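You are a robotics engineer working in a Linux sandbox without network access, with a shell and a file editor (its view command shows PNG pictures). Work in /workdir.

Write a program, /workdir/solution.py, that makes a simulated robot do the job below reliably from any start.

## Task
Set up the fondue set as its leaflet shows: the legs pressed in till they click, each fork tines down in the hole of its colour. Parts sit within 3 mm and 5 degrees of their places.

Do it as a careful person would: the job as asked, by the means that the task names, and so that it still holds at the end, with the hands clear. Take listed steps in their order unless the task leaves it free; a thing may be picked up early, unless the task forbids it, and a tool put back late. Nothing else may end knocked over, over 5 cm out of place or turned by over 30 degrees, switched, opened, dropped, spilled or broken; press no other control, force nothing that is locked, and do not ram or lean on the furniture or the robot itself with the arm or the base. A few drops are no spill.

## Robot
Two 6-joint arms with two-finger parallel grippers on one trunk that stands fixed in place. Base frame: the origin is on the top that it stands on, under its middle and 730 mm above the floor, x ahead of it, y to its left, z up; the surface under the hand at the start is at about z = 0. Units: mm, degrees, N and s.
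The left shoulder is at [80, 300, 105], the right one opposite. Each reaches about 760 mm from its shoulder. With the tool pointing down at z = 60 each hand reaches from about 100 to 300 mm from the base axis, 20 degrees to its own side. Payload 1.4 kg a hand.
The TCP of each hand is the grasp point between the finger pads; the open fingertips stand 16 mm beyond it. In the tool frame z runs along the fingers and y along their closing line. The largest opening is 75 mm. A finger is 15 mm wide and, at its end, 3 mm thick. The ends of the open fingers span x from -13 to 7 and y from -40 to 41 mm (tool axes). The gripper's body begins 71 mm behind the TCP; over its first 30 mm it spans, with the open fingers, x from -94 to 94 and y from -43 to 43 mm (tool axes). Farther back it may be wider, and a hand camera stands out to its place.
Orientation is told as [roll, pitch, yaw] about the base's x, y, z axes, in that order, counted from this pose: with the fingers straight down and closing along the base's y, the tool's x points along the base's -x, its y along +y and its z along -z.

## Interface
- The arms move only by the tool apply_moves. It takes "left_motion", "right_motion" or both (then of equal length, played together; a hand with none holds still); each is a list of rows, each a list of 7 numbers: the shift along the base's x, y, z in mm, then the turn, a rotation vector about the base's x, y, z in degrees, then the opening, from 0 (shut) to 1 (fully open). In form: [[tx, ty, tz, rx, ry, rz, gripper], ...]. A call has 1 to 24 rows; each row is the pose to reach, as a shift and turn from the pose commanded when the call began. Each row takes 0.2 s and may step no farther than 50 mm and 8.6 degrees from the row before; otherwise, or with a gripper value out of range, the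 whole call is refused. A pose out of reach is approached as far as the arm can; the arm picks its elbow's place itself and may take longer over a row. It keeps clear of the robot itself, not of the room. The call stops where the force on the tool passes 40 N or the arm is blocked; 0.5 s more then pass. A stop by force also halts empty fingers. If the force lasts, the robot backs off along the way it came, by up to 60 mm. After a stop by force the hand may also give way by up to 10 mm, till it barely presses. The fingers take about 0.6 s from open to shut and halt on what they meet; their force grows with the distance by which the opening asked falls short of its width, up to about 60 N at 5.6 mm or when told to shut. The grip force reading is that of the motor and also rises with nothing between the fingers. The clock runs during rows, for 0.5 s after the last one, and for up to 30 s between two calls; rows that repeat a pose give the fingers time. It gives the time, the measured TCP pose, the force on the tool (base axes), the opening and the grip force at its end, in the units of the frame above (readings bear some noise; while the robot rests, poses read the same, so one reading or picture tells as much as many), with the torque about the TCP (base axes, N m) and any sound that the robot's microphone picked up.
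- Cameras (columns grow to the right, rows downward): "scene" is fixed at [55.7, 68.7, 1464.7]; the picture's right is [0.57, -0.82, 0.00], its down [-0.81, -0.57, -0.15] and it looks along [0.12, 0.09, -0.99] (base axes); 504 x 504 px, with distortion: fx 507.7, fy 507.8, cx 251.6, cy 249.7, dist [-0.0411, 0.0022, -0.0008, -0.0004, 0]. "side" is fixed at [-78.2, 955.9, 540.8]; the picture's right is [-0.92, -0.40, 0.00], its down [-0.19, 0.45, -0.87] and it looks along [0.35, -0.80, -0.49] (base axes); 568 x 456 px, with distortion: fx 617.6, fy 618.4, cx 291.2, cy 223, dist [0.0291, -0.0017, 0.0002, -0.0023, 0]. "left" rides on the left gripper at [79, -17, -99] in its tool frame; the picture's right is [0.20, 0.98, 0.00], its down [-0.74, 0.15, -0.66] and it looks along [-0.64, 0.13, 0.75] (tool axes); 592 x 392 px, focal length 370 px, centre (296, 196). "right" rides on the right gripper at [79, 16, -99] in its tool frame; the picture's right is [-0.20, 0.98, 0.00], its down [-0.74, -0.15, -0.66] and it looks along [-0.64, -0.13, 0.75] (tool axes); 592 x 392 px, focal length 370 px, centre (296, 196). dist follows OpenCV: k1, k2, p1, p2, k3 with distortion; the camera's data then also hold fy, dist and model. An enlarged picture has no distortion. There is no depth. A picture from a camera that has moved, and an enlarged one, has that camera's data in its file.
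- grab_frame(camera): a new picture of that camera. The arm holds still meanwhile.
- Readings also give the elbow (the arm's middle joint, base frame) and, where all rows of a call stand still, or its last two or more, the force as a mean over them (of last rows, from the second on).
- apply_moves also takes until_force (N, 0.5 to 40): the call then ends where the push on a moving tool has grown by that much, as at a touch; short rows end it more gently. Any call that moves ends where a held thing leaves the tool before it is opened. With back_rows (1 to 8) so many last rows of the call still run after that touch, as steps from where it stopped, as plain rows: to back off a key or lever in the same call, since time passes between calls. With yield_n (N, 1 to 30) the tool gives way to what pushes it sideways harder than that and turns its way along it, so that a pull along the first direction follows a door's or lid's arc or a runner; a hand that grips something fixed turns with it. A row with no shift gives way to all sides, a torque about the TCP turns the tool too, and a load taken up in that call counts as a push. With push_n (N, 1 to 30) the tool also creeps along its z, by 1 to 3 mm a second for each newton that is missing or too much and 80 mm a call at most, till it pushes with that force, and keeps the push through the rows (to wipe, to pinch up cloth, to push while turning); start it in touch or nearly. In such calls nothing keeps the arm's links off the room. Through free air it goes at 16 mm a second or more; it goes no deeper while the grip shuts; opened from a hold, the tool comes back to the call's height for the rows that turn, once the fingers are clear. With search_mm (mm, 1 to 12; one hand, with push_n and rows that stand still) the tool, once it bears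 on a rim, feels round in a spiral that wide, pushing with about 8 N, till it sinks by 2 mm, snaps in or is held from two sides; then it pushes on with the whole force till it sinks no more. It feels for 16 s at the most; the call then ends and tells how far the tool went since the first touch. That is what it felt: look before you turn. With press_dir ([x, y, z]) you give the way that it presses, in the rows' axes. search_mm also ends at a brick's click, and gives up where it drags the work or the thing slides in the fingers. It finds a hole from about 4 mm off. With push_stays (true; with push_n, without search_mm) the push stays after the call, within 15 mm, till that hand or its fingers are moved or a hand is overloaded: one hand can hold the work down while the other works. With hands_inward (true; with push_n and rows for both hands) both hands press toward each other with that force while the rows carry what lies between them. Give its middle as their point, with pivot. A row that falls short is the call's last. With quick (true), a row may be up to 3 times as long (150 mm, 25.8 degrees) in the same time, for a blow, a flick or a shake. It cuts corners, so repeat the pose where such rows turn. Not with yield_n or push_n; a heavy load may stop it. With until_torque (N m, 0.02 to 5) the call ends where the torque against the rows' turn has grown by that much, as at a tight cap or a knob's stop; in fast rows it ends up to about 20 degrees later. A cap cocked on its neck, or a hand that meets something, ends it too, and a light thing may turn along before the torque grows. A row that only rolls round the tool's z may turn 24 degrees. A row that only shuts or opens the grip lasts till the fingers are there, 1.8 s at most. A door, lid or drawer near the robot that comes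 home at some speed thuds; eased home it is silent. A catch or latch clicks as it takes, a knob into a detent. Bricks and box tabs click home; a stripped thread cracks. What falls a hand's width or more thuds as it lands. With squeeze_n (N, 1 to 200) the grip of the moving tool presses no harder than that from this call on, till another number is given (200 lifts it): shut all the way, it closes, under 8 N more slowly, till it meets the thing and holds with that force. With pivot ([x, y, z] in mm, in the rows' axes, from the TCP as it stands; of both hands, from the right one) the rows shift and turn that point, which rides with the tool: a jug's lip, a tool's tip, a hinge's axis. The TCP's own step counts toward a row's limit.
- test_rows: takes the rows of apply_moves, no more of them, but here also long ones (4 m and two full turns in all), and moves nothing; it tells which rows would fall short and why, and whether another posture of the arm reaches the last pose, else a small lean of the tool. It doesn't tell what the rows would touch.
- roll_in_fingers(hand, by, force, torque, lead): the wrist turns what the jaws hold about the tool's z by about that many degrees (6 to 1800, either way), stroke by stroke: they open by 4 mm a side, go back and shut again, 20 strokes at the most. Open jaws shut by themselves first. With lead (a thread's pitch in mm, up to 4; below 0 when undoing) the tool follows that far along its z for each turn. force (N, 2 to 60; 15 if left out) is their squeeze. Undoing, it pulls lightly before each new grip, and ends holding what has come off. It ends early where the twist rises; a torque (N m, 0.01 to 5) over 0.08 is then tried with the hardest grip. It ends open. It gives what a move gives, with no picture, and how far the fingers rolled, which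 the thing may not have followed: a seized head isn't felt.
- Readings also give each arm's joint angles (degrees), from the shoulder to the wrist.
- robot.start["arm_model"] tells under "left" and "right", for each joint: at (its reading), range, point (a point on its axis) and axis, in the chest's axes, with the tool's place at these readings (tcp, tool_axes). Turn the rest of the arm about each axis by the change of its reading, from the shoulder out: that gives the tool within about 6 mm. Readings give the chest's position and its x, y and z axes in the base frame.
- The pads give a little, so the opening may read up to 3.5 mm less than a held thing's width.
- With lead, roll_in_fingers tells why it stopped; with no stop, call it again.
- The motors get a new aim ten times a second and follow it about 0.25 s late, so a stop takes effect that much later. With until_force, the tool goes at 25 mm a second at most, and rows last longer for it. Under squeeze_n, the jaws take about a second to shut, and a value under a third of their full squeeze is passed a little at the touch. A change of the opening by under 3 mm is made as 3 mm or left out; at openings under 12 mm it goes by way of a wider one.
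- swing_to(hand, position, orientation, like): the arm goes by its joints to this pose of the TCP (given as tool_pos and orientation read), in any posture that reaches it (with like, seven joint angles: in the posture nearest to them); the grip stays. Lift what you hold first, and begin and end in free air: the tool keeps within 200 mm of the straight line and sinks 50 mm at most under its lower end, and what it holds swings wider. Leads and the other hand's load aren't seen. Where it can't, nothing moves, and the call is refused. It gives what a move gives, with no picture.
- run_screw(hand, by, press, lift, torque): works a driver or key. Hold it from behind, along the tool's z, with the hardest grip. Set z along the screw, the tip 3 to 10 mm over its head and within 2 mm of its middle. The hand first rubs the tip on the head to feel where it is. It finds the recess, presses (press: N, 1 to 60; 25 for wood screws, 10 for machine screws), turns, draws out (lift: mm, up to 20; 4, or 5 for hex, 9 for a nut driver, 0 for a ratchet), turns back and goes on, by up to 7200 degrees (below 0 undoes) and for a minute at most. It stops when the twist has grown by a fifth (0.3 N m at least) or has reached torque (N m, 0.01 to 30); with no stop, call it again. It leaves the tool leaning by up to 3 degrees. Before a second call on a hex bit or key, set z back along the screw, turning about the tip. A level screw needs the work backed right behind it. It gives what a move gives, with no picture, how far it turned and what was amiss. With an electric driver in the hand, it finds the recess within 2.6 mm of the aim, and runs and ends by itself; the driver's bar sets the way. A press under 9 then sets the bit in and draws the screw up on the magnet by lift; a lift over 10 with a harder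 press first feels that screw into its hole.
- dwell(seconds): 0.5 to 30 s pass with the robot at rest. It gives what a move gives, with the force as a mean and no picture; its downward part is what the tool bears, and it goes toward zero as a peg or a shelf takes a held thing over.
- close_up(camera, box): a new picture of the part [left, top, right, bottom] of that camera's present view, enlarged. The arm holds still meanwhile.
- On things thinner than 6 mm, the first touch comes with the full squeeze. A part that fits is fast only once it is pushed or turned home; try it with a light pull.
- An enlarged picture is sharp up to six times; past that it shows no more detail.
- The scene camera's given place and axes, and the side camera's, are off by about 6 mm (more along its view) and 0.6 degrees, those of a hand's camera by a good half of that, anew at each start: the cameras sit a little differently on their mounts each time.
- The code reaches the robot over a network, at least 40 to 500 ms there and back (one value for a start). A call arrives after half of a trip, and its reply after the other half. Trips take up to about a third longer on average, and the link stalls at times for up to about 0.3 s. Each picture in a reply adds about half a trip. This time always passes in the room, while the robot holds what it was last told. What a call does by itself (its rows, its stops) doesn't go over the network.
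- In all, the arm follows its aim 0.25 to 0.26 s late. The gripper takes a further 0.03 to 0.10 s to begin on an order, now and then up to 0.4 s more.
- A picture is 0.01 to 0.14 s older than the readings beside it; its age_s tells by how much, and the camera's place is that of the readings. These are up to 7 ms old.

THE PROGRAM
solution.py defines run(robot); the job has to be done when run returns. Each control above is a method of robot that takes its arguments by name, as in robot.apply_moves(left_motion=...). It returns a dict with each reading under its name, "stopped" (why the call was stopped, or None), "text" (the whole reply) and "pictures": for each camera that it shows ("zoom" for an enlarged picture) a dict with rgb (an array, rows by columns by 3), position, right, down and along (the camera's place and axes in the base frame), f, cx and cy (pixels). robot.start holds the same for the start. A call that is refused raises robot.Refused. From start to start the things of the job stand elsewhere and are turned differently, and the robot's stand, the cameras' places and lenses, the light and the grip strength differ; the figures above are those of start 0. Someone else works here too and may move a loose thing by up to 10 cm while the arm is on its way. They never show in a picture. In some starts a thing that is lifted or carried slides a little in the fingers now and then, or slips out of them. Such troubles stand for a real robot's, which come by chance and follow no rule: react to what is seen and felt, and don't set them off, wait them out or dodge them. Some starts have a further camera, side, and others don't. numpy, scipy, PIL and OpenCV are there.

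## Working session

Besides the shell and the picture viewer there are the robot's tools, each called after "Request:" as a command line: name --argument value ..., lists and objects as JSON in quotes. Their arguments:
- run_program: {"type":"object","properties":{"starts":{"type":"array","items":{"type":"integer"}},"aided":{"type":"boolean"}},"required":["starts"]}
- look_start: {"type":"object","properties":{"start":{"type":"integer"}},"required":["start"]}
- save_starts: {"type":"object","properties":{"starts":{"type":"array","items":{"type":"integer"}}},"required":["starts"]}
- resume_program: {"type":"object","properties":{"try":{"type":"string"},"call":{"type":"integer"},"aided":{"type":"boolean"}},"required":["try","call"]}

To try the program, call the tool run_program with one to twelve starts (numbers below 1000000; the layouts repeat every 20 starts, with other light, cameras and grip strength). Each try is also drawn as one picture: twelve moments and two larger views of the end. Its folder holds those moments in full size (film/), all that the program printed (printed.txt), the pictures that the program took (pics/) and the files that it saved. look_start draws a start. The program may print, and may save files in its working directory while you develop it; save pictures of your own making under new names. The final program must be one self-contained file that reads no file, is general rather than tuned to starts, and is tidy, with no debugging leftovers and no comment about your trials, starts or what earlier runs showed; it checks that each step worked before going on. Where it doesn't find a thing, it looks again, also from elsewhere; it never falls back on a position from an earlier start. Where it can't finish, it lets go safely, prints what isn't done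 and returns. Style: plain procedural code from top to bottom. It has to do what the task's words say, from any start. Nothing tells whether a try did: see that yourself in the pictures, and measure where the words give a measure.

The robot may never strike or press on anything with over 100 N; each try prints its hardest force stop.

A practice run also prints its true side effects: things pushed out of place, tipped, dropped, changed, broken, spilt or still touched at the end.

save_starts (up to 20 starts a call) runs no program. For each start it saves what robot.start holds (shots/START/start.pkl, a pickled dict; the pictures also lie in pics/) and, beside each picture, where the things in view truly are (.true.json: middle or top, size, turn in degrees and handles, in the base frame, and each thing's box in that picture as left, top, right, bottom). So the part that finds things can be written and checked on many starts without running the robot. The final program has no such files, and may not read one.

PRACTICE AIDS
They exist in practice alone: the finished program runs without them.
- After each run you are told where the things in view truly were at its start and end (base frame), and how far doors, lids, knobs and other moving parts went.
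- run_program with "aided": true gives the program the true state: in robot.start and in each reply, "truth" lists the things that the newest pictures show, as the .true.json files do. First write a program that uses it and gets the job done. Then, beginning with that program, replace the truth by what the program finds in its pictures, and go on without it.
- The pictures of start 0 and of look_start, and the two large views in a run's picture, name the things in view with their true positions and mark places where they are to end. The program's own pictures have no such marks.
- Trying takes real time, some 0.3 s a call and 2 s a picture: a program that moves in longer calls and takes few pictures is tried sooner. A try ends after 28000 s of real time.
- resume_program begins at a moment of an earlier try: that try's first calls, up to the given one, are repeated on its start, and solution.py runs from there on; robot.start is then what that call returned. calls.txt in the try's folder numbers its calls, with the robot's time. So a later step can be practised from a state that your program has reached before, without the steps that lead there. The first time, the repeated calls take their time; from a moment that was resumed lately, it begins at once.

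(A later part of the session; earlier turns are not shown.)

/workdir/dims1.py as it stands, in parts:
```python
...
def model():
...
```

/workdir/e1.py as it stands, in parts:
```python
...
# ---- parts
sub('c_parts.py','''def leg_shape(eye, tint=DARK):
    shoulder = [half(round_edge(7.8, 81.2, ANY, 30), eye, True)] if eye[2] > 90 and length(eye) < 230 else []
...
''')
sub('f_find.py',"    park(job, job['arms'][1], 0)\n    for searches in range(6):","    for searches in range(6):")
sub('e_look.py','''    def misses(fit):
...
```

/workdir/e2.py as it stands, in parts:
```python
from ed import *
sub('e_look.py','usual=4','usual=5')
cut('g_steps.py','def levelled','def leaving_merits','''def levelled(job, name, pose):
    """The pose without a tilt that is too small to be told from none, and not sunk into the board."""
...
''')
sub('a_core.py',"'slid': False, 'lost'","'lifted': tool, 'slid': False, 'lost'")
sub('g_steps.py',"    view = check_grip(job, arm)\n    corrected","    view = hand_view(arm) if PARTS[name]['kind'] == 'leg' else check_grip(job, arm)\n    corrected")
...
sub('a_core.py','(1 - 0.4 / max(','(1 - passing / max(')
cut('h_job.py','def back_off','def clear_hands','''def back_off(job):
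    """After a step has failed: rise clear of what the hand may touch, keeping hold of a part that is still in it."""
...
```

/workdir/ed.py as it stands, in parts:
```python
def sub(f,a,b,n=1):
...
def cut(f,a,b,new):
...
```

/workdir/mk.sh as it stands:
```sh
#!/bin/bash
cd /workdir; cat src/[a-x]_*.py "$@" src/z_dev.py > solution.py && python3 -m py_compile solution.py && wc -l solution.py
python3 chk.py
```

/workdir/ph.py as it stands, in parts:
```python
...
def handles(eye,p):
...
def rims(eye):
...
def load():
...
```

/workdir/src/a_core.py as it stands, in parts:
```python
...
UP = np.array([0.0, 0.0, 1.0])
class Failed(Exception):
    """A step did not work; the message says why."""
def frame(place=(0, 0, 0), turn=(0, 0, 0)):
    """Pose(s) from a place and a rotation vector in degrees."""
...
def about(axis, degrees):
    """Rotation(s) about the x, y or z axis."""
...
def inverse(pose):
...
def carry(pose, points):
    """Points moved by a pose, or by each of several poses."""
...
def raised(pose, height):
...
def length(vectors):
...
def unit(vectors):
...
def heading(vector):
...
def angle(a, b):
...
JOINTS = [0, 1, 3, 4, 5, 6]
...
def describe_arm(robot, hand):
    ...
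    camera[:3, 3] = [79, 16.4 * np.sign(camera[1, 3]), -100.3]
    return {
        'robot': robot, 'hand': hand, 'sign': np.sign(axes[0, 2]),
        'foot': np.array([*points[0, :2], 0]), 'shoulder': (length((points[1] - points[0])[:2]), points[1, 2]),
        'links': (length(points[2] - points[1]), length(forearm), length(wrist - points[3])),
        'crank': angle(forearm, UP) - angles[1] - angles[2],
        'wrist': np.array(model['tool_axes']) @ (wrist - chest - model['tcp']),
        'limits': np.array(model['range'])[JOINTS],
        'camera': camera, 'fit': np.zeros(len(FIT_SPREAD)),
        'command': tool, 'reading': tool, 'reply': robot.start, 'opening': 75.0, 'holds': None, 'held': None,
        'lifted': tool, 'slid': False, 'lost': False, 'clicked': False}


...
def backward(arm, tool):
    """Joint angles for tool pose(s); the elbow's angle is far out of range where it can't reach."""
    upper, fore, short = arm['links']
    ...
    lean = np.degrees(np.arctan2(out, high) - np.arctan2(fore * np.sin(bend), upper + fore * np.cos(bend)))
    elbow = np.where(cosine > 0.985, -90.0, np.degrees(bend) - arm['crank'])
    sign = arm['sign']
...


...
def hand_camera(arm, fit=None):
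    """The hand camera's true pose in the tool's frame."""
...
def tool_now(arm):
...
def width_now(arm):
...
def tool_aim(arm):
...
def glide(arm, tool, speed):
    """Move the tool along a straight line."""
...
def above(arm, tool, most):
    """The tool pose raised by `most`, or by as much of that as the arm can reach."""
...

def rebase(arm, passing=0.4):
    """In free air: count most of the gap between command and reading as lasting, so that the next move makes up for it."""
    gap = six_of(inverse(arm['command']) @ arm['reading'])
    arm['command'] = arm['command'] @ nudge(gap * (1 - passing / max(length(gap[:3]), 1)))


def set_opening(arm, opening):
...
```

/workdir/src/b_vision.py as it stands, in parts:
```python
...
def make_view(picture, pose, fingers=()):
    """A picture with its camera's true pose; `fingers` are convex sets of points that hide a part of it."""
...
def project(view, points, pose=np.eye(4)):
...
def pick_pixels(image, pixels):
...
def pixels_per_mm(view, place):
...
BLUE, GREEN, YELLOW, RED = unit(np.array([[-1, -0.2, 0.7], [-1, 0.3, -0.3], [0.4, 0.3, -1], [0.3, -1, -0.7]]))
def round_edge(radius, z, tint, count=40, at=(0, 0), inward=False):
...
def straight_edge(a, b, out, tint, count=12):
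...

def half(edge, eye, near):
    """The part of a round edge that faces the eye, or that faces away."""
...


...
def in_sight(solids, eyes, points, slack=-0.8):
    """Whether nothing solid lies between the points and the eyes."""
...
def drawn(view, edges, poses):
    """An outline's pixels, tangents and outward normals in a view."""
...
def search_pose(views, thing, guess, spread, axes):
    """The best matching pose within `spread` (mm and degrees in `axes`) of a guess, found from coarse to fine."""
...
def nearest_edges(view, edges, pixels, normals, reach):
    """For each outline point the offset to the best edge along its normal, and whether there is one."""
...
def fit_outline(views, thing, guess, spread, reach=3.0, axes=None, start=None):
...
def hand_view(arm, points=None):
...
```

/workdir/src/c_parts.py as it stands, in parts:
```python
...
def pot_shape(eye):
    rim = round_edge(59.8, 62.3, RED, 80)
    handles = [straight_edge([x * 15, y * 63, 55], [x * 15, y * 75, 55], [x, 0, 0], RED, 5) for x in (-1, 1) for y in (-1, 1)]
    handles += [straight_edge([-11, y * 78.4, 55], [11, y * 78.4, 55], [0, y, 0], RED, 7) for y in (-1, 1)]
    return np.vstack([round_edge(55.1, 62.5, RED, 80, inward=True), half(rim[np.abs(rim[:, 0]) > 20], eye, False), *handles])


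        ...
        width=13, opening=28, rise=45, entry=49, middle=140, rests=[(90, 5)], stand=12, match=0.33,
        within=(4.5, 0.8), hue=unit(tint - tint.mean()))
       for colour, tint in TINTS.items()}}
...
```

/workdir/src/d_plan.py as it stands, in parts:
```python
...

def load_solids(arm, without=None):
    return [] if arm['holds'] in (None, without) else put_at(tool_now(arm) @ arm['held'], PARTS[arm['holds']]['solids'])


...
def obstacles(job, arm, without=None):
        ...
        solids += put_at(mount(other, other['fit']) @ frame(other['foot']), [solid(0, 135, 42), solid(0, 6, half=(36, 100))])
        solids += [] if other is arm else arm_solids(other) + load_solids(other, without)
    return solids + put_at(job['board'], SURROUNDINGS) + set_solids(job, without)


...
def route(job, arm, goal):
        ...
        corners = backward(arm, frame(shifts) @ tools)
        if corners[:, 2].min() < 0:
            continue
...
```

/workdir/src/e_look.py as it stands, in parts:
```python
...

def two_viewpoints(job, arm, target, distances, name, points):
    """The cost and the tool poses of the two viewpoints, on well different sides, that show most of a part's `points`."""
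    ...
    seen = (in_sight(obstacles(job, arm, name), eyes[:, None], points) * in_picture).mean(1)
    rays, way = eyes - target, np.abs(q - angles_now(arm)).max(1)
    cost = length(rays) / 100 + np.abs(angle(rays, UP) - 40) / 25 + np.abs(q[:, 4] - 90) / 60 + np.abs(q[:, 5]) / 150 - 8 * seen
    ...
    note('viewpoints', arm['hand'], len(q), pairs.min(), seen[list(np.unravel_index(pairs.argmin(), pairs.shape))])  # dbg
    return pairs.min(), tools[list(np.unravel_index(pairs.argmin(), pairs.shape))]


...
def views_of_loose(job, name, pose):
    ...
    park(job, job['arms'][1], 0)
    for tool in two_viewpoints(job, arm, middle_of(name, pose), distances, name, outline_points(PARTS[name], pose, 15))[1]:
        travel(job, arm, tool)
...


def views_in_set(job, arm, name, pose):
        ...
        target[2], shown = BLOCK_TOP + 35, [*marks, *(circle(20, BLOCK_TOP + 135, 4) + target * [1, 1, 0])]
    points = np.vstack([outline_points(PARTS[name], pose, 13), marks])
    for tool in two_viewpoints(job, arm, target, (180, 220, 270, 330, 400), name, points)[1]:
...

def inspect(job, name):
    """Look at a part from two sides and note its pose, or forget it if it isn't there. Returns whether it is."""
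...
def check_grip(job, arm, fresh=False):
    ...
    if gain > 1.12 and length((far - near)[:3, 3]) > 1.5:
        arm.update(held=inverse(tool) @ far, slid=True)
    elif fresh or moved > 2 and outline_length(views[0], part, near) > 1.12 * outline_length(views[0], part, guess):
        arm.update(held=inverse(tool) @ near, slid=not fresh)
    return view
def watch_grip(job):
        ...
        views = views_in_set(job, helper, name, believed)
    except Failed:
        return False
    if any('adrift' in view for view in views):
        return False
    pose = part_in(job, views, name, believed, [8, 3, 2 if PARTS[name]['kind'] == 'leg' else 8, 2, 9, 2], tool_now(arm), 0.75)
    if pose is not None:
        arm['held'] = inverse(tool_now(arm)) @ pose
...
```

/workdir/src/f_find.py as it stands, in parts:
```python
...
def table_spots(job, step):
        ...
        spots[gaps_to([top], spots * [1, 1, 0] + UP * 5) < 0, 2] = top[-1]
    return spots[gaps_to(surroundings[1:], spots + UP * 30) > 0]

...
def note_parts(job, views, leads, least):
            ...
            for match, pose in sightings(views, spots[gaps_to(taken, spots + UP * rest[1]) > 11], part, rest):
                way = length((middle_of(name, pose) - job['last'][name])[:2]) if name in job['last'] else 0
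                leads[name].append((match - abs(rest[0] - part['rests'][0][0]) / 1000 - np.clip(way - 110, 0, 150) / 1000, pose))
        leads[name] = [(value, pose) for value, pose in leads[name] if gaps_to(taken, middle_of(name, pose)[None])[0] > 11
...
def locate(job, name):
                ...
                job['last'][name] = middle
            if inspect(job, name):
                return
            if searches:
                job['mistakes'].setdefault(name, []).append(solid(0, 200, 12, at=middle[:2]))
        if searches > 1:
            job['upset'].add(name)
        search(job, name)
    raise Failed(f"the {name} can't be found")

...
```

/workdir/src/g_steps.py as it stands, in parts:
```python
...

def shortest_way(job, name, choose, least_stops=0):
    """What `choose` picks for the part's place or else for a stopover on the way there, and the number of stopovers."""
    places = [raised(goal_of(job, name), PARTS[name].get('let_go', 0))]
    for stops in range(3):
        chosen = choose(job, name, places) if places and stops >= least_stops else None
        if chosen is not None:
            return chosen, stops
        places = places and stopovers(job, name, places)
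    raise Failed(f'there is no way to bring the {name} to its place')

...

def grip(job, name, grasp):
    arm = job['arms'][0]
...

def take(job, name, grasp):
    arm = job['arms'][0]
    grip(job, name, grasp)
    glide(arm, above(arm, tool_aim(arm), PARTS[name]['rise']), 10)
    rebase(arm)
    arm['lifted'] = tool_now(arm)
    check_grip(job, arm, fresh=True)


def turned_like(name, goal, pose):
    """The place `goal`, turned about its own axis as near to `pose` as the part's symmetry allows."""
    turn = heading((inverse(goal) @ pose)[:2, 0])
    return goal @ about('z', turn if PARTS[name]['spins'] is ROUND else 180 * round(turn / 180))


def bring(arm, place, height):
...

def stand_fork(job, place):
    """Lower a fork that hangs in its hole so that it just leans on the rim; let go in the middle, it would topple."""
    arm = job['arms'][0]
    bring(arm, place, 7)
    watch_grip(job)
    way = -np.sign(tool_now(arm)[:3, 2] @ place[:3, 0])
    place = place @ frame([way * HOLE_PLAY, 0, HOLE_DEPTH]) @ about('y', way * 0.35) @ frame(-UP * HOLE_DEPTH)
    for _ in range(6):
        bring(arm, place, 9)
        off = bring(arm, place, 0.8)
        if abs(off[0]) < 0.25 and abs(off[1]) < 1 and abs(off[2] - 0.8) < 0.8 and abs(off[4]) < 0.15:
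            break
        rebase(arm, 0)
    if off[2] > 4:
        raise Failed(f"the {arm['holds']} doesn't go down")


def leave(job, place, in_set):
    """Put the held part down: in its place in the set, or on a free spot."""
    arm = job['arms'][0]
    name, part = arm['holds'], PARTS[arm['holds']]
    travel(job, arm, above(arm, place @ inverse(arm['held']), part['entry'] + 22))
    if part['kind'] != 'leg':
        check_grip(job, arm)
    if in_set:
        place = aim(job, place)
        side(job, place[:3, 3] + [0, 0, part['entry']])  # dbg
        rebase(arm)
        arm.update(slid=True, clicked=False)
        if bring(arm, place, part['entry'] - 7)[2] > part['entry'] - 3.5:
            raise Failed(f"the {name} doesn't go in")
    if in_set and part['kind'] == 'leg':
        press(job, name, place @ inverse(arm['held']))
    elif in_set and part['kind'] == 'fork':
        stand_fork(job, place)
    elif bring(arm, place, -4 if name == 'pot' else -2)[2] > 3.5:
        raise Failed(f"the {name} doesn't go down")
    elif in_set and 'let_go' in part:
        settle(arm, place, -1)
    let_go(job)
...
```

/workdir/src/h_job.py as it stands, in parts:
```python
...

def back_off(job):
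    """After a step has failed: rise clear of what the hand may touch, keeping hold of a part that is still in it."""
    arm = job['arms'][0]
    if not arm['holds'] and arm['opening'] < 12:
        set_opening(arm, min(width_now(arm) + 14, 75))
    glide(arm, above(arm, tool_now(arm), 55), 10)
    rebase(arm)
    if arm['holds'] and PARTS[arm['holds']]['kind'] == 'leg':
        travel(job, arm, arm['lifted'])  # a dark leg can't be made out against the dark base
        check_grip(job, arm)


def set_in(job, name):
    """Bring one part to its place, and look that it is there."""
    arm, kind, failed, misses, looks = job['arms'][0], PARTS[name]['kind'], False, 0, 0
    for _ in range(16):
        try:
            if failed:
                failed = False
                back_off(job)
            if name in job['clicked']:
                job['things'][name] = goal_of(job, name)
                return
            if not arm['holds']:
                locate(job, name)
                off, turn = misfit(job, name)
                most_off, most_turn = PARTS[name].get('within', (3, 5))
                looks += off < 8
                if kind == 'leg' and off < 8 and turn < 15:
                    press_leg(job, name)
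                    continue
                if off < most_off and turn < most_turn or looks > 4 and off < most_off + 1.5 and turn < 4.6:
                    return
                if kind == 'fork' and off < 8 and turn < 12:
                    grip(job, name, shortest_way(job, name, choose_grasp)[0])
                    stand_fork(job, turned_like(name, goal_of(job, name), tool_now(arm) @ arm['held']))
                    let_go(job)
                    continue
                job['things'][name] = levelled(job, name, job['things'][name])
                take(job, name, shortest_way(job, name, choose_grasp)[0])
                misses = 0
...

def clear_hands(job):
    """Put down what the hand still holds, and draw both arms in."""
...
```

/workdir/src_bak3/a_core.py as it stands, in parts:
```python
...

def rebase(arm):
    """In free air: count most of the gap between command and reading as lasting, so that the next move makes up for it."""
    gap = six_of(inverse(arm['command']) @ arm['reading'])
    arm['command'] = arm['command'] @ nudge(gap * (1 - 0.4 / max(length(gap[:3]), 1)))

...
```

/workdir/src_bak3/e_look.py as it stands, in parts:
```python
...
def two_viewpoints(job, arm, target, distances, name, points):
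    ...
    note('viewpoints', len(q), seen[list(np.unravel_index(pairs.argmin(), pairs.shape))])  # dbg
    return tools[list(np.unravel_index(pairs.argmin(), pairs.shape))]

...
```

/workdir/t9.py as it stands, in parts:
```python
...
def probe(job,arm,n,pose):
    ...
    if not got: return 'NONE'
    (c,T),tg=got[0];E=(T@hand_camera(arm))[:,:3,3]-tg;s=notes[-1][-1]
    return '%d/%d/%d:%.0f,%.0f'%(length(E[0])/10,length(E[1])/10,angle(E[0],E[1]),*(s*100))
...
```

```bash
cd /workdir && cat >> ph.py <<'E'
    p=np.array([16.2,78.4,51.3,9,3.])
    for it in range(4):
        A=[];b=[]
        for v,Q in S:
            eye=carry(inverse(Q),[v['pose'][:3,3]])[0];E=handles(eye,p)
            vis=in_sight(put_at(Q,PARTS['pot']['solids'][:3]),v['pose'][:3,3],carry(Q,E[:,:3]))
            px,_,nn=drawn(v,E,Q);sc=pixels_per_mm(v,Q[:3,3]);o,f=nearest_edges(v,E,px,nn,round(1.5*sc*2)/2);k=vis&f&(pick_pixels(v['clear'],px)>0)
            J=np.array([((project(v,handles(eye,p+d*.05)[:,:3],Q)-px)*nn).sum(1)/.05 for d in np.eye(5)]).T
            A.append(J[k]/sc);b.append(o[k]/sc)
        A,b=np.vstack(A),np.concatenate(b);p=p+least_squares(lambda x:np.r_[A@x-b,x*.5],np.zeros(5),loss='cauchy',f_scale=.3).x;print(p,np.median(np.abs(b)))
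    for shape in (pot_shape,lambda eye:np.vstack([rims(eye),handles(eye,p)])):
        err=[]
        for d,n,V,P,yaw in load():
            V=[make_view(*v) for v in V];part=dict(PARTS['pot'],shape=shape,solids=PARTS['pot']['solids'][:3]);ax=frame(middle_of('pot',P));sp=[12,12,10,6,6,8]
            Q,m=search_pose(V,part,P,sp,ax);Q,q,_=fit_outline(V,part,P,np.array(sp)/2,1.5,ax,Q)
            err.append(((yaw+90-heading(Q[:2,0])+90)%180-90,m))
        err=np.array(err);print(err[:,0].round(1),err[:,0].std(),err[:,1].min(),err[:,1].mean())
E
python3 ph.py | tail -8
```

```text
[15, 78, 50, 10, 4] F z-1.0: 0.29(0.40) F z-0.5: 0.84(0.44) F z-0.2: 1.47(0.71) F z0.2: 2.06(0.30) F z0.5: 2.31(0.37) E z-0.5: -0.28(0.14) E z-0.2: 0.86(0.33) E z0.2: 1.21(0.24) E z0.5: 1.56(0.18)
[15, 78, 51, 10, 3] F z-1.0: 0.60(0.39) F z-0.5: 1.03(0.38) F z-0.2: 1.31(0.86) F z0.2: 1.24(0.34) F z0.5: 1.17(0.40) E z-0.5: -0.23(0.14) E z-0.2: 0.74(0.33) E z0.2: 0.50(0.34) E z0.5: 0.38(0.17)
[16.4  78.45 51.41 11.62  5.12] 0.3723832030277185
[16.43 78.48 51.42 11.93  5.4 ] 0.3314600319655522
[16.44 78.48 51.41 12.02  5.47] 0.3230173572922896
[16.45 78.48 51.41 12.04  5.49] 0.3200586764160652
[-0.2  0.3  0.7  0.1  0.9  0.1  0.1  0.5  0.2  0.5 -1.  -0.1 -0.  -0.5 -6.5  0.5  1.1  0.9 -2.7  1.2  1.6 -0.4 -0.6 -0.4  0.2 -1.6 -0.   2.3  1.   0.8 -0.5  0.7  0.7 -0.2 -0.9] 1.4322177085149819 0.626844838104669 0.7830602590349932
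[-0.3 -0.2  0.  -0.5  0.4 -0.4 -0.4 -0.1 -0.3  0.  -0.4 -0.2 -0.6 -0.4 -0.3 -0.4 -1.1  1.   0.   0.7  0.8  0.5  0.4  0.  -0.2 -0.5 -0.1  0.1 -0.3 -0.2  1.2  1.3  0.3 -0.  -0.4] 0.5124838587419724 0.6568789891353466 0.8119293483423539
```

```bash
cd /workdir && cat > e3.py <<'E'
from ed import *
# ---- pot handles
sub('b_vision.py','''def half(edge, eye, near):''','''def rounded_edge(a, b, out, radius, eye, tint, count):
    """One side of the silhouette of a rounded bar from a to b."""
    a, b = np.array(a, float), np.array(b, float)
    normal = unit(np.cross(b - a, eye - (a + b) / 2))
    normal *= np.sign(normal @ out)
    return straight_edge(a + normal * radius, b + normal * radius, normal, tint, count)


def half(edge, eye, near):''')
cut('c_parts.py',"    handles = [straight_edge([x * 15","    return np.vstack([round_edge(55.1",'''    handles = [rounded_edge([x * 10.7, y * 62, 51.4], [x * 10.7, y * 72.5, 51.4], [x, 0, 0], 5.75, eye, RED, 7)
               for x in (-1, 1) for y in (-1, 1)]
    handles += [rounded_edge([-10, y * 72.75, 51.4], [10, y * 72.75, 51.4], [0, y, 0], 5.75, eye, RED, 7) for y in (-1, 1)]
''')
sub('c_parts.py','within=(4.5, 0.8)','within=(4.5, 1.5)')
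# ---- kinematics at full stretch
sub('a_core.py',"elbow = np.where(cosine > 0.985, -90.0, np.degrees(bend) - arm['crank'])","elbow = np.degrees(bend) - arm['crank']")
sub('a_core.py',"the elbow's angle is far out of range where it can't reach","the elbow's angle is out of range where it can't reach")
sub('a_core.py',"    return {\n        'robot'","    crank, limits = angle(forearm, UP) - angles[1] - angles[2], np.array(model['range'], float)[JOINTS]\n    limits[2, 0] = max(limits[2, 0], 6 - crank)\n    return {\n        'robot'")
sub('a_core.py',"""        'crank': angle(forearm, UP) - angles[1] - angles[2],
        'wrist': np.array(model['tool_axes']) @ (wrist - chest - model['tcp']),
        'limits': np.array(model['range'])[JOINTS],
""","""        'crank': crank, 'limits': limits, 'wrist': np.array(model['tool_axes']) @ (wrist - chest - model['tcp']),
""")
sub('a_core.py',"'held': None,\n","'held': None,\n        'seen': None, ")
sub('a_core.py',"'seen': None,         'lifted'","'seen': None, 'lifted'")
sub('a_core.py','def rebase(arm, passing=0.4):','def rebase(arm):')
sub('a_core.py','(1 - passing / max(','(1 - 0.4 / max(')
sub('d_plan.py',"if corners[:, 2].min() < 0:","if corners[:, 2].min() < arm['limits'][2, 0]:")
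# ---- the other arm
sub('d_plan.py','''def load_solids''','''def grown(solids, margin):
    return [(pose, size, radius + margin, hollow, low - margin, high + margin) for pose, size, radius, hollow, low, high in solids]


def load_solids''')
sub('d_plan.py',"else arm_solids(other) + load_solids","else grown(arm_solids(other), 22) + load_solids")
cut('e_look.py','def two_viewpoints','    rays, way','''def two_viewpoints(job, arm, target, distances, name, *wanted):
    """Two tool poses, on well different sides of a part, from which the camera sees most of each `wanted` set of points."""
    tools, q, eyes = viewpoints(job, arm, target, distances, 24)
    own = make_view(arm['robot'].start['pictures'][arm['hand']], hand_camera(arm), hand_hulls(arm['opening']))
    solids = behind(job, {'hand': arm['hand']}, name)['solids']
    shares = [(in_sight(solids, eyes[:, None], points) * pick_pixels(own['clear'], project(own, points, inverse(tools)))).mean(1)
              for points in wanted]
    seen = np.mean(shares, 0) - 3 * np.maximum(0.4 - np.min(shares, 0), 0)
''')
sub('e_look.py',"    return pairs.min(), tools[list","    return tools[list")
sub('e_look.py',"outline_points(PARTS[name], pose, 15))[1]:","outline_points(PARTS[name], pose, 15)):")
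cut('e_look.py',"    points = np.vstack([outline_points(PARTS[name], pose, 13), marks])","def inspect",'''    for tool in two_viewpoints(job, arm, target, (180, 220, 270, 330, 400), name, outline_points(PARTS[name], pose, 13), marks):
        travel(job, arm, tool)
        views.append(hand_view(arm, shown))
    park(job, job['arms'][1], 0)
    return [view for view in (anchored(job, view, 2) for view in views) if view] or [dict(view, adrift=True) for view in views]


''')
sub('e_look.py',"""    if any('adrift' in view for view in views):
        return False
    pose = part_in(job, views, name, believed, [8, 3, 2 if PARTS[name]['kind'] == 'leg' else 8, 2, 9, 2], tool_now(arm), 0.75)
""","""    spread = [8, 3, 2 if PARTS[name]['kind'] == 'leg' else 8, 2, 9, 2]
    pose = None if 'adrift' in views[0] else part_in(job, views, name, believed, spread, tool_now(arm), 0.75)
""")
sub('e_look.py',"""    except Failed:
        return False
""","""    except Failed:
        park(job, helper, 0)
        return False
""")
sub('e_look.py',"        arm.update(held=inverse(tool) @ far, slid=True)","        arm.update(held=inverse(tool) @ far, seen=inverse(tool) @ far, slid=True)")
sub('e_look.py',"        arm.update(held=inverse(tool) @ near, slid=not fresh)","        arm.update(held=inverse(tool) @ near, seen=inverse(tool) @ near, slid=not fresh)")
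# ---- search
sub('f_find.py',"    return spots[gaps_to(surroundings[1:], spots + UP * 30) > 0]","    return spots[(gaps_to(surroundings[1:], spots + UP * 30) > 0) & (length(spots - job['arms'][0]['foot']) < 630)]")
sub('f_find.py',"                way = length((middle_of(name, pose) - job['last'][name])[:2]) if name in job['last'] else 0\n",
"""                likely = [solid(0, 99, at=job['last'][name][:2])] if name in job['last'] else put_at(job['board'], SURROUNDINGS[:1])
                way = gaps_to(likely, middle_of(name, pose)[None] * [1, 1, 0], 300.0)[0]
""")
sub('f_find.py',"""            if inspect(job, name):
                return
""","""            try:
                if inspect(job, name):
                    return
            except Failed:
                if near_goal(job, name, job['things'][name]):
                    raise
                del job['things'][name]
""")
# ---- steps
cut('g_steps.py','def grip(','def turned_like','''def take(job, name, grasp):
    arm, part = job['arms'][0], PARTS[name]
    close_in(job, name, grasp)
    job['upset'].add(name)
    if abs(set_opening(arm, 0) + 1.5 - part['width']) > 3.5:
        raise Failed(f"the fingers didn't shut on the {name}")
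    held = inverse(tool_now(arm)) @ job['things'].pop(name)
    arm.update(holds=name, slid=False, held=frame([0, -(held @ grasp)[1, 3], 0]) @ held)
    glide(arm, above(arm, tool_aim(arm), part['rise']), 10)
    rebase(arm)
    arm['lifted'] = tool_now(arm)
    check_grip(job, arm, fresh=True)


''')
sub('g_steps.py','''def shortest_way(job, name, choose, least_stops=0):
    """What `choose` picks for the part's place or else for a stopover on the way there, and the number of stopovers."""
    places = [raised(goal_of(job, name), PARTS[name].get('let_go', 0))]
    for stops in range(3):
        chosen = choose(job, name, places) if places and stops >= least_stops else None
        if chosen is not None:
            return chosen, stops
        places = places and stopovers(job, name, places)
''','''def shortest_way(job, name, choose, least_stops=0):
    """What `choose` picks for the part's place or else for a stopover on the way there, and the number of stopovers."""
    places = [raised(goal_of(job, name), PARTS[name].get('let_go', 0))]
    for stops in range(3):
        chosen = choose(job, name, places) if places and stops >= least_stops else None
        if chosen is not None:
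            return chosen, stops
        places = places and stopovers(job, name, places)
''')
cut('g_steps.py','def stand_fork','def leave','''def stand_fork(job, place):
    """Set down a fork that hangs in its hole. Let go upright it would topple, so it is left leaning toward the hand,
    with its tines at the hole's far side, and then nudged up a little farther each time till it stays."""
    arm = job['arms'][0]
    name, tool = arm['holds'], place @ inverse(arm['held'])
    way = np.sign(tool[:3, 2] @ place[:3, 0])
    fingertip = carry(inverse(arm['seen']), [[FINGER[-1, 1], 0, 16], [FINGER[-1, 2], 0, 16]])
    fingertip = fingertip[np.argmax(way * fingertip[:, 0])]
    foot = frame([way * HOLE_PLAY, 0, 0])
    bring(arm, place, 8)
    if bring(arm, place @ foot @ about('y', -way * 3), -1.5)[2] > 3.5:
        raise Failed(f"the {name} doesn't go down")
    let_go(job)
    set_opening(arm, 0)
    back = frame(place[:3, :3] @ ([-way * 32, 0, 166] - fingertip)) @ tool
    glide(arm, back, 8)
    stood = tool @ arm['seen'] @ foot
    for push in np.arange(26, 34, 0.6):
        glide(arm, frame(place[:3, 0] * way * push) @ back, 5)
        note('pushed', push, (tool_now(arm) - back)[:3, 3] @ place[:3, :3] * [way, 1, 1])  # dbg
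        side(job, place[:3, 3] + [0, 0, 110], 80)  # dbg
        glide(arm, back, 8)
        views = [hand_view(arm)]
        poses = [fit_outline(views, PARTS[name], stood @ about('y', -way * lean), [1.5, 1.5, 1.5, 0.5, 0.5, 0.1])[0] for lean in (0, 7)]
        note('stays?', [round(float(evidence(job, views, name, pose)), 2) for pose in poses])  # dbg
        if evidence(job, views, name, poses[0]) > evidence(job, views, name, poses[1]):
            break
    job['things'][name] = place


''')
sub('g_steps.py','''    if in_set and part['kind'] == 'leg':
        press(job, name, place @ inverse(arm['held']))
    elif in_set and part['kind'] == 'fork':
        stand_fork(job, place)
''','''    if in_set and part['kind'] == 'fork':
        stand_fork(job, place)
        return
    if in_set and part['kind'] == 'leg':
        press(job, name, place @ inverse(arm['held']))
''')
cut('h_job.py','def back_off','def clear_hands','''def back_off(job):
    """After a step has failed: rise clear of what the hand may touch, keeping hold of a part that is still in it."""
    arm = job['arms'][0]
    park(job, job['arms'][1], 0)
    if not arm['holds'] and arm['opening'] < 12:
        set_opening(arm, min(width_now(arm) + 14, 75))
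    points = np.vstack([carry(tool_now(arm), hand_balls(arm, arm['opening'])[:, :3])]
                       + [surface_points([part]) for part in load_solids(arm)])
    if gaps_to([TABLE, *set_solids(job)], points).min() < 25:
        glide(arm, above(arm, tool_now(arm), 55), 10)
    rebase(arm)
    if arm['holds'] and PARTS[arm['holds']]['kind'] == 'leg':
        travel(job, arm, arm['lifted'])  # a dark leg can't be made out against the dark base
        check_grip(job, arm)


def set_in(job, name):
    """Bring one part to its place, and look that it is there."""
    arm, kind, failed, misses, looks = job['arms'][0], PARTS[name]['kind'], False, 0, 0
    for _ in range(16):
        try:
            if failed:
                failed = False
                back_off(job)
            if name in job['clicked']:
                job['things'][name] = goal_of(job, name)
                return
            if not arm['holds']:
                locate(job, name)
                off, turn = misfit(job, name)
                most_off, most_turn = PARTS[name].get('within', (3, 5))
                looks += off < 8
                if kind == 'leg' and off < 8 and turn < 15:
                    press_leg(job, name)
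                    continue
                if off < most_off and turn < most_turn or looks > 3 and off < most_off + 1.5 and turn < 4.6:
                    return
                if kind == 'fork' and looks > 5 and off < 8:
                    print(f'The {name} is in its hole, but leans by {turn:.0f} degrees.')
                    return
                job['things'][name] = levelled(job, name, job['things'][name])
                take(job, name, shortest_way(job, name, choose_grasp)[0])
                misses = 0
            misses += 1
            place, stops = shortest_way(job, name, choose_place, least_stops=int(misses % 4 == 0))
            leave(job, place, in_set=stops == 0)
        except Failed as why:
            print(f'{name}: {why}')
            note('FAILED', name, why)  # dbg
            failed = True
            if arm['lost']:
                job['last'][name], arm['lost'] = tool_now(arm)[:3, 3], False
    raise Failed(f"the {name} couldn't be set in its place")


''')
E
python3 e3.py && ./mk.sh && sed -i 's/(c,T),tg=got\[0\]/T,tg=got[0]/' t9.py && (timeout 500 python3 t9.py 1 > /tmp/a.txt 2>&1 &) ; timeout 500 python3 t9.py 6 4; sleep 20; cat /tmp/a.txt
```

```text
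1601 solution.py
unused: []
6 [370. 240.] cup[32/39/56:53,62 21/17/49:85,81] leg[32/39/49:65,65 26/26/44:73,58] pot[39/39/59:7,54 26/17/53:65,45] red[39/32/60:81,77 39/32/60:77,92] blu[39/32/62:73,81 39/32/56:77,96]
4 [320. 290.] cup[32/32/43:61,65 21/17/44:88,81] leg[32/39/52:50,73 26/21/58:73,65] pot[39/32/57:58,65 17/17/39:73,50] red[39/32/75:81,77 39/39/64:81,96] blu[39/32/56:77,81 39/32/56:77,96]
1 [ 370. -160.] cup[32/39/52:53,45 21/26/44:88,88] leg[32/32/68:65,58 32/21/56:85,62] pot[26/32/56:65,77 26/21/43:85,65] (stop 1 1 0 [ 260. -170.   15.] 80) red[39/39/0:77,77 39/39/45:69,63] (stop 1 1 0 [ 260. -170.   15.] 80) (stop 1 1 0 [ 260. -170.   15.] 80) blu[32/39/38:56,73 32/39/38:71,73]
```

```bash
cd /workdir && ./mk.sh && wc -l src/*.py && cat src/a_core.py
```

```text
1601 solution.py
unused: []
  277 src/a_core.py
  240 src/b_vision.py
  137 src/c_parts.py
  179 src/d_plan.py
  227 src/e_look.py
  165 src/f_find.py
  235 src/g_steps.py
   96 src/h_job.py
   45 src/z_dev.py
 1601 total
from functools import partial

import cv2
import numpy as np
from scipy.ndimage import map_coordinates
from scipy.optimize import least_squares
from scipy.spatial.transform import Rotation

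# ------------------------------------------------------------------ geometry

DOWN = np.diag([-1.0, 1.0, -1.0, 1.0])
UP = np.array([0.0, 0.0, 1.0])


class Failed(Exception):
    """A step did not work; the message says why."""


def frame(place=(0, 0, 0), turn=(0, 0, 0)):
    """Pose(s) from a place and a rotation vector in degrees."""
    place, turn = np.broadcast_arrays(np.asarray(place, float), np.asarray(turn, float))
    pose = np.tile(np.eye(4), place.shape[:-1] + (1, 1))
    pose[..., :3, :3] = Rotation.from_rotvec(turn.reshape(-1, 3) * np.pi / 180).as_matrix().reshape(turn.shape + (3,))
    pose[..., :3, 3] = place
    return pose


def about(axis, degrees):
    """Rotation(s) about the x, y or z axis."""
    return frame(turn=np.multiply.outer(degrees, np.eye(3)['xyz'.index(axis)]))


def tilt(yaw, pitch=0, roll=0):
    """The tool pointing down, leant forward by `pitch` and turned by `yaw`."""
    return about('z', yaw) @ about('y', -np.asarray(pitch)) @ about('x', roll) @ DOWN


def nudge(six):
    return frame(six[..., :3], six[..., 3:])


def six_of(pose):
    turn = Rotation.from_matrix(pose[..., :3, :3]).as_rotvec(degrees=True)
    return np.concatenate([pose[..., :3, 3], turn], -1)


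def inverse(pose):
    return np.linalg.inv(pose)


def carry(pose, points):
    """Points moved by a pose, or by each of several poses."""
    return np.asarray(points, float) @ np.swapaxes(pose[..., :3, :3], -1, -2) + pose[..., None, :3, 3]


def raised(pose, height):
    return frame([0, 0, height]) @ pose


def length(vectors):
    return np.linalg.norm(vectors, axis=-1)


def unit(vectors):
    return vectors / (length(vectors)[..., None] + 1e-12)


def heading(vector):
    return np.degrees(np.arctan2(vector[1], vector[0]))


def angle(a, b):
    return np.degrees(np.arccos(np.clip((unit(a) * unit(b)).sum(-1), -1, 1)))


def swung(pose, axis, direction):
    """The pose turned the shortest way, about its origin, till one of its axes has that direction."""
    turn = unit(np.cross(pose[:3, axis], direction)) * angle(pose[:3, axis], direction)
    return frame(pose[:3, 3], turn) @ frame(-pose[:3, 3]) @ pose


def circle(radius, z=0.0, count=16):
    a = np.linspace(0, 2 * np.pi, count, endpoint=False)
    return np.stack([radius * np.cos(a), radius * np.sin(a), np.full(count, float(z))], 1)


def grid(*axes):
    return np.stack(np.meshgrid(*axes, indexing='ij'), -1).reshape(-1, len(axes)).astype(float)


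# ------------------------------------------------------------------ the arm's model

JOINTS = [0, 1, 3, 4, 5, 6]
# What is calibrated, with its expected size: joint zeros, the arm's mount, the camera's mount.
FIT_SPREAD = np.array([2, 1, 1, 4, 4, 4, 12, 12, 8, 0.6, 0.6, 0.01, 3, 3, 5, 0.3, 0.3, 0.3])


def read_tool(reply, hand):
    turn = Rotation.from_euler('xyz', reply[hand + '_orientation'], degrees=True).as_rotvec(degrees=True)
    return frame(reply[hand + '_tool_pos'], turn) @ DOWN


def read_camera(picture):
    axes = np.array([picture['right'], picture['down'], picture['along']]).T
    return frame(picture['position'], Rotation.from_matrix(axes).as_rotvec(degrees=True))


def describe_arm(robot, hand):
    """Link lengths, limits and present state of one arm."""
    model = robot.start['arm_model'][hand]
    chest = np.array(robot.start['chest position'])
    points, axes = np.array(model['point'])[JOINTS] + chest, np.array(model['axis'])[JOINTS]
    angles = np.array(model['at'])[JOINTS]
    wrist = points[5] + axes[5] * (axes[5] @ (points[4] - points[5]))
    forearm = points[3] - points[2]
    tool = read_tool(robot.start, hand)
    camera = inverse(tool) @ read_camera(robot.start['pictures'][hand])
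    camera[:3, 3] = [79, 16.4 * np.sign(camera[1, 3]), -100.3]
    crank, limits = angle(forearm, UP) - angles[1] - angles[2], np.array(model['range'], float)[JOINTS]
    limits[2, 0] = max(limits[2, 0], 6 - crank)
    return {
        'robot': robot, 'hand': hand, 'sign': np.sign(axes[0, 2]),
        'foot': np.array([*points[0, :2], 0]), 'shoulder': (length((points[1] - points[0])[:2]), points[1, 2]),
        'links': (length(points[2] - points[1]), length(forearm), length(wrist - points[3])),
        'crank': crank, 'limits': limits, 'wrist': np.array(model['tool_axes']) @ (wrist - chest - model['tcp']),
        'camera': camera, 'fit': np.zeros(len(FIT_SPREAD)),
        'command': tool, 'reading': tool, 'reply': robot.start, 'opening': 75.0, 'holds': None, 'held': None,
        'seen': None, 'lifted': tool, 'slid': False, 'lost': False, 'clicked': False}


def link_points(arm, q):
    """Shoulder, elbow and the two wrist joints for joint angles q."""
    azimuth = np.radians(arm['sign'] * q[..., 0])
    slopes = np.radians([q[..., 1], q[..., 1] + q[..., 2] + arm['crank'], q[..., 1:4].sum(-1)])
    radius, z = (np.full(azimuth.shape, v) for v in arm['shoulder'])
    points = []
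    for link, slope in zip((0, *arm['links']), (0, *slopes)):
        radius, z = radius + link * np.sin(slope), z + link * np.cos(slope)
        points.append(arm['foot'] + np.stack([radius * np.cos(azimuth), radius * np.sin(azimuth), z], -1))
    return np.stack(points, -2)


def forward(arm, q):
    sign = arm['sign']
    return (frame(link_points(arm, q)[..., 3, :]) @ about('z', sign * q[..., 0]) @ about('y', q[..., 1:4].sum(-1) - 180)
            @ about('x', sign * (90 - q[..., 4])) @ about('z', -sign * q[..., 5]) @ DOWN @ frame(-arm['wrist']))


def backward(arm, tool):
    """Joint angles for tool pose(s); the elbow's angle is out of range where it can't reach."""
    upper, fore, short = arm['links']
    wrist = carry(tool, [arm['wrist']])[..., 0, :] - arm['foot']
    azimuth = np.degrees(np.arctan2(wrist[..., 1], wrist[..., 0]))
    rest = (about('z', -azimuth) @ tool @ DOWN)[..., :3, :3]
    pitch = np.arctan2(rest[..., 0, 2], rest[..., 2, 2])
    swing = np.degrees(np.arcsin(np.clip(rest[..., 1, 2], -1, 1)))
    roll = np.degrees(np.arctan2(rest[..., 1, 0], rest[..., 1, 1]))
    out = length(wrist[..., :2]) + short * np.sin(pitch) - arm['shoulder'][0]
    high = wrist[..., 2] + short * np.cos(pitch) - arm['shoulder'][1]
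    cosine = (out ** 2 + high ** 2 - upper ** 2 - fore ** 2) / (2 * upper * fore)
    bend = np.arccos(np.clip(cosine, -1, 1))
    lean = np.degrees(np.arctan2(out, high) - np.arctan2(fore * np.sin(bend), upper + fore * np.cos(bend)))
    elbow = np.degrees(bend) - arm['crank']
    sign = arm['sign']
    return np.stack([sign * azimuth, lean, elbow, np.degrees(pitch) + 180 - lean - elbow,
                     90 + sign * swing, -sign * roll], -1)


def mount(arm, fit):
    return frame(arm['foot']) @ nudge(fit[6:12]) @ frame(-arm['foot'])


def true_tool(arm, q, fit=None):
    """Where the tool truly is when the motors read q."""
    fit = arm['fit'] if fit is None else fit
    return mount(arm, fit) @ forward(arm, q + fit[:6])


def hand_camera(arm, fit=None):
    """The hand camera's true pose in the tool's frame."""
    return arm['camera'] @ nudge((arm['fit'] if fit is None else fit)[12:])


def motor_angles(arm, tool):
    return backward(arm, inverse(mount(arm, arm['fit'])) @ tool) - arm['fit'][:6]


def joint_room(arm, q):
    """Degrees left to the nearest joint limit."""
    return np.minimum(q - arm['limits'][:, 0], arm['limits'][:, 1] - q).min(-1)


def angles_now(arm):
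    return backward(arm, arm['reading'])


def tool_now(arm):
    return true_tool(arm, angles_now(arm))


def width_now(arm):
    return arm['reply'][arm['hand'] + '_width']


def tool_aim(arm):
    return true_tool(arm, backward(arm, arm['command']))


# ------------------------------------------------------------------ moving

def play(arm, angles):
    """Send the arm through these motor angles, one a row."""
    hand, poses = arm['hand'], forward(arm, np.array(angles))
    for first in range(0, len(poses), 24):
        part = poses[first:first + 24]
        turns = six_of(part @ inverse(arm['command']))[:, 3:]
        rows = np.c_[part[:, :3, 3] - arm['command'][:3, 3], turns, np.full(len(part), arm['opening'] / 75)]
        try:
            reply = arm['robot'].apply_moves(**{hand + '_motion': rows.tolist()})
        except arm['robot'].Refused as why:
            raise Failed(f'a move was refused ({why})')
        arm.update(reply=reply, reading=read_tool(reply, hand), command=part[-1])
        note('play', hand, len(part), reply['clock'], 'at', tool_now(arm)[:3, 3], 'lag', arm['reading'][:3, 3] - part[-1][:3, 3], 'F', reply[hand + '_contact_force'], 'w', reply[hand + '_width'], reply[hand + '_grasp_force'], extra(reply))  # dbg
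        arm['clicked'] |= any(word in str(reply.get('heard')) for word in ('snap', 'click'))
        stopped = reply['stopped'] or 'out of reach' in reply['text']
        if stopped:
            arm['command'] = arm['reading']
        if arm['holds'] and arm['opening'] == 0 and width_now(arm) < PARTS[arm['holds']]['width'] * 0.4:
            name, arm['holds'], arm['lost'] = arm['holds'], None, True
            raise Failed(f'the {name} slipped out of the fingers')
        if stopped:
            raise Failed('the arm was stopped on its way')


def paced(arm, dense, speed):
    """Rows along a dense list of motor angles: about `speed` mm a row at most, easing in and out."""
    poses = forward(arm, dense)
    steps = six_of(inverse(poses[:-1]) @ poses[1:])
    joint_steps = np.abs(np.diff(dense, axis=0)).max(1)
    cost = np.max([length(steps[:, :3]) / speed, length(steps[:, 3:]) / 6.5, joint_steps / 9], 0)
    cost = np.r_[0, np.cumsum(cost + 1e-9)]
    count = int(cost[-1] * 1.15) + 2
    rate = np.minimum(np.minimum(np.arange(1, count + 1), np.arange(count, 0, -1)) / 2, 1)
    marks = np.cumsum(rate) / rate.sum() * cost[-1]
    return np.stack([np.interp(marks, cost, joint) for joint in dense.T], 1)


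def straight(start, end, count=24):
    """Poses along a straight line."""
    share = np.linspace(0, 1, count)[:, None]
    return start @ nudge(share * six_of(inverse(start) @ end))


def glide(arm, tool, speed):
    """Move the tool along a straight line."""
    dense = motor_angles(arm, straight(tool_aim(arm), tool))
    if joint_room(arm, dense[1:]).min() < min(0.3, joint_room(arm, dense[0]) - 0.1):
        raise Failed('a straight move is out of reach')
    play(arm, paced(arm, dense, speed))


def above(arm, tool, most):
    """The tool pose raised by `most`, or by as much of that as the arm can reach."""
    poses = frame(np.outer(np.linspace(0, most, 13), UP)) @ tool
    return poses[np.flatnonzero(joint_room(arm, motor_angles(arm, poses)) > 0.6).max(initial=0)]


def rebase(arm):
    """In free air: count most of the gap between command and reading as lasting, so that the next move makes up for it."""
    gap = six_of(inverse(arm['command']) @ arm['reading'])
    arm['command'] = arm['command'] @ nudge(gap * (1 - 0.4 / max(length(gap[:3]), 1)))


def set_opening(arm, opening):
    arm['opening'] = float(opening)
    play(arm, [backward(arm, arm['command'])] * 2)
    return width_now(arm)
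```

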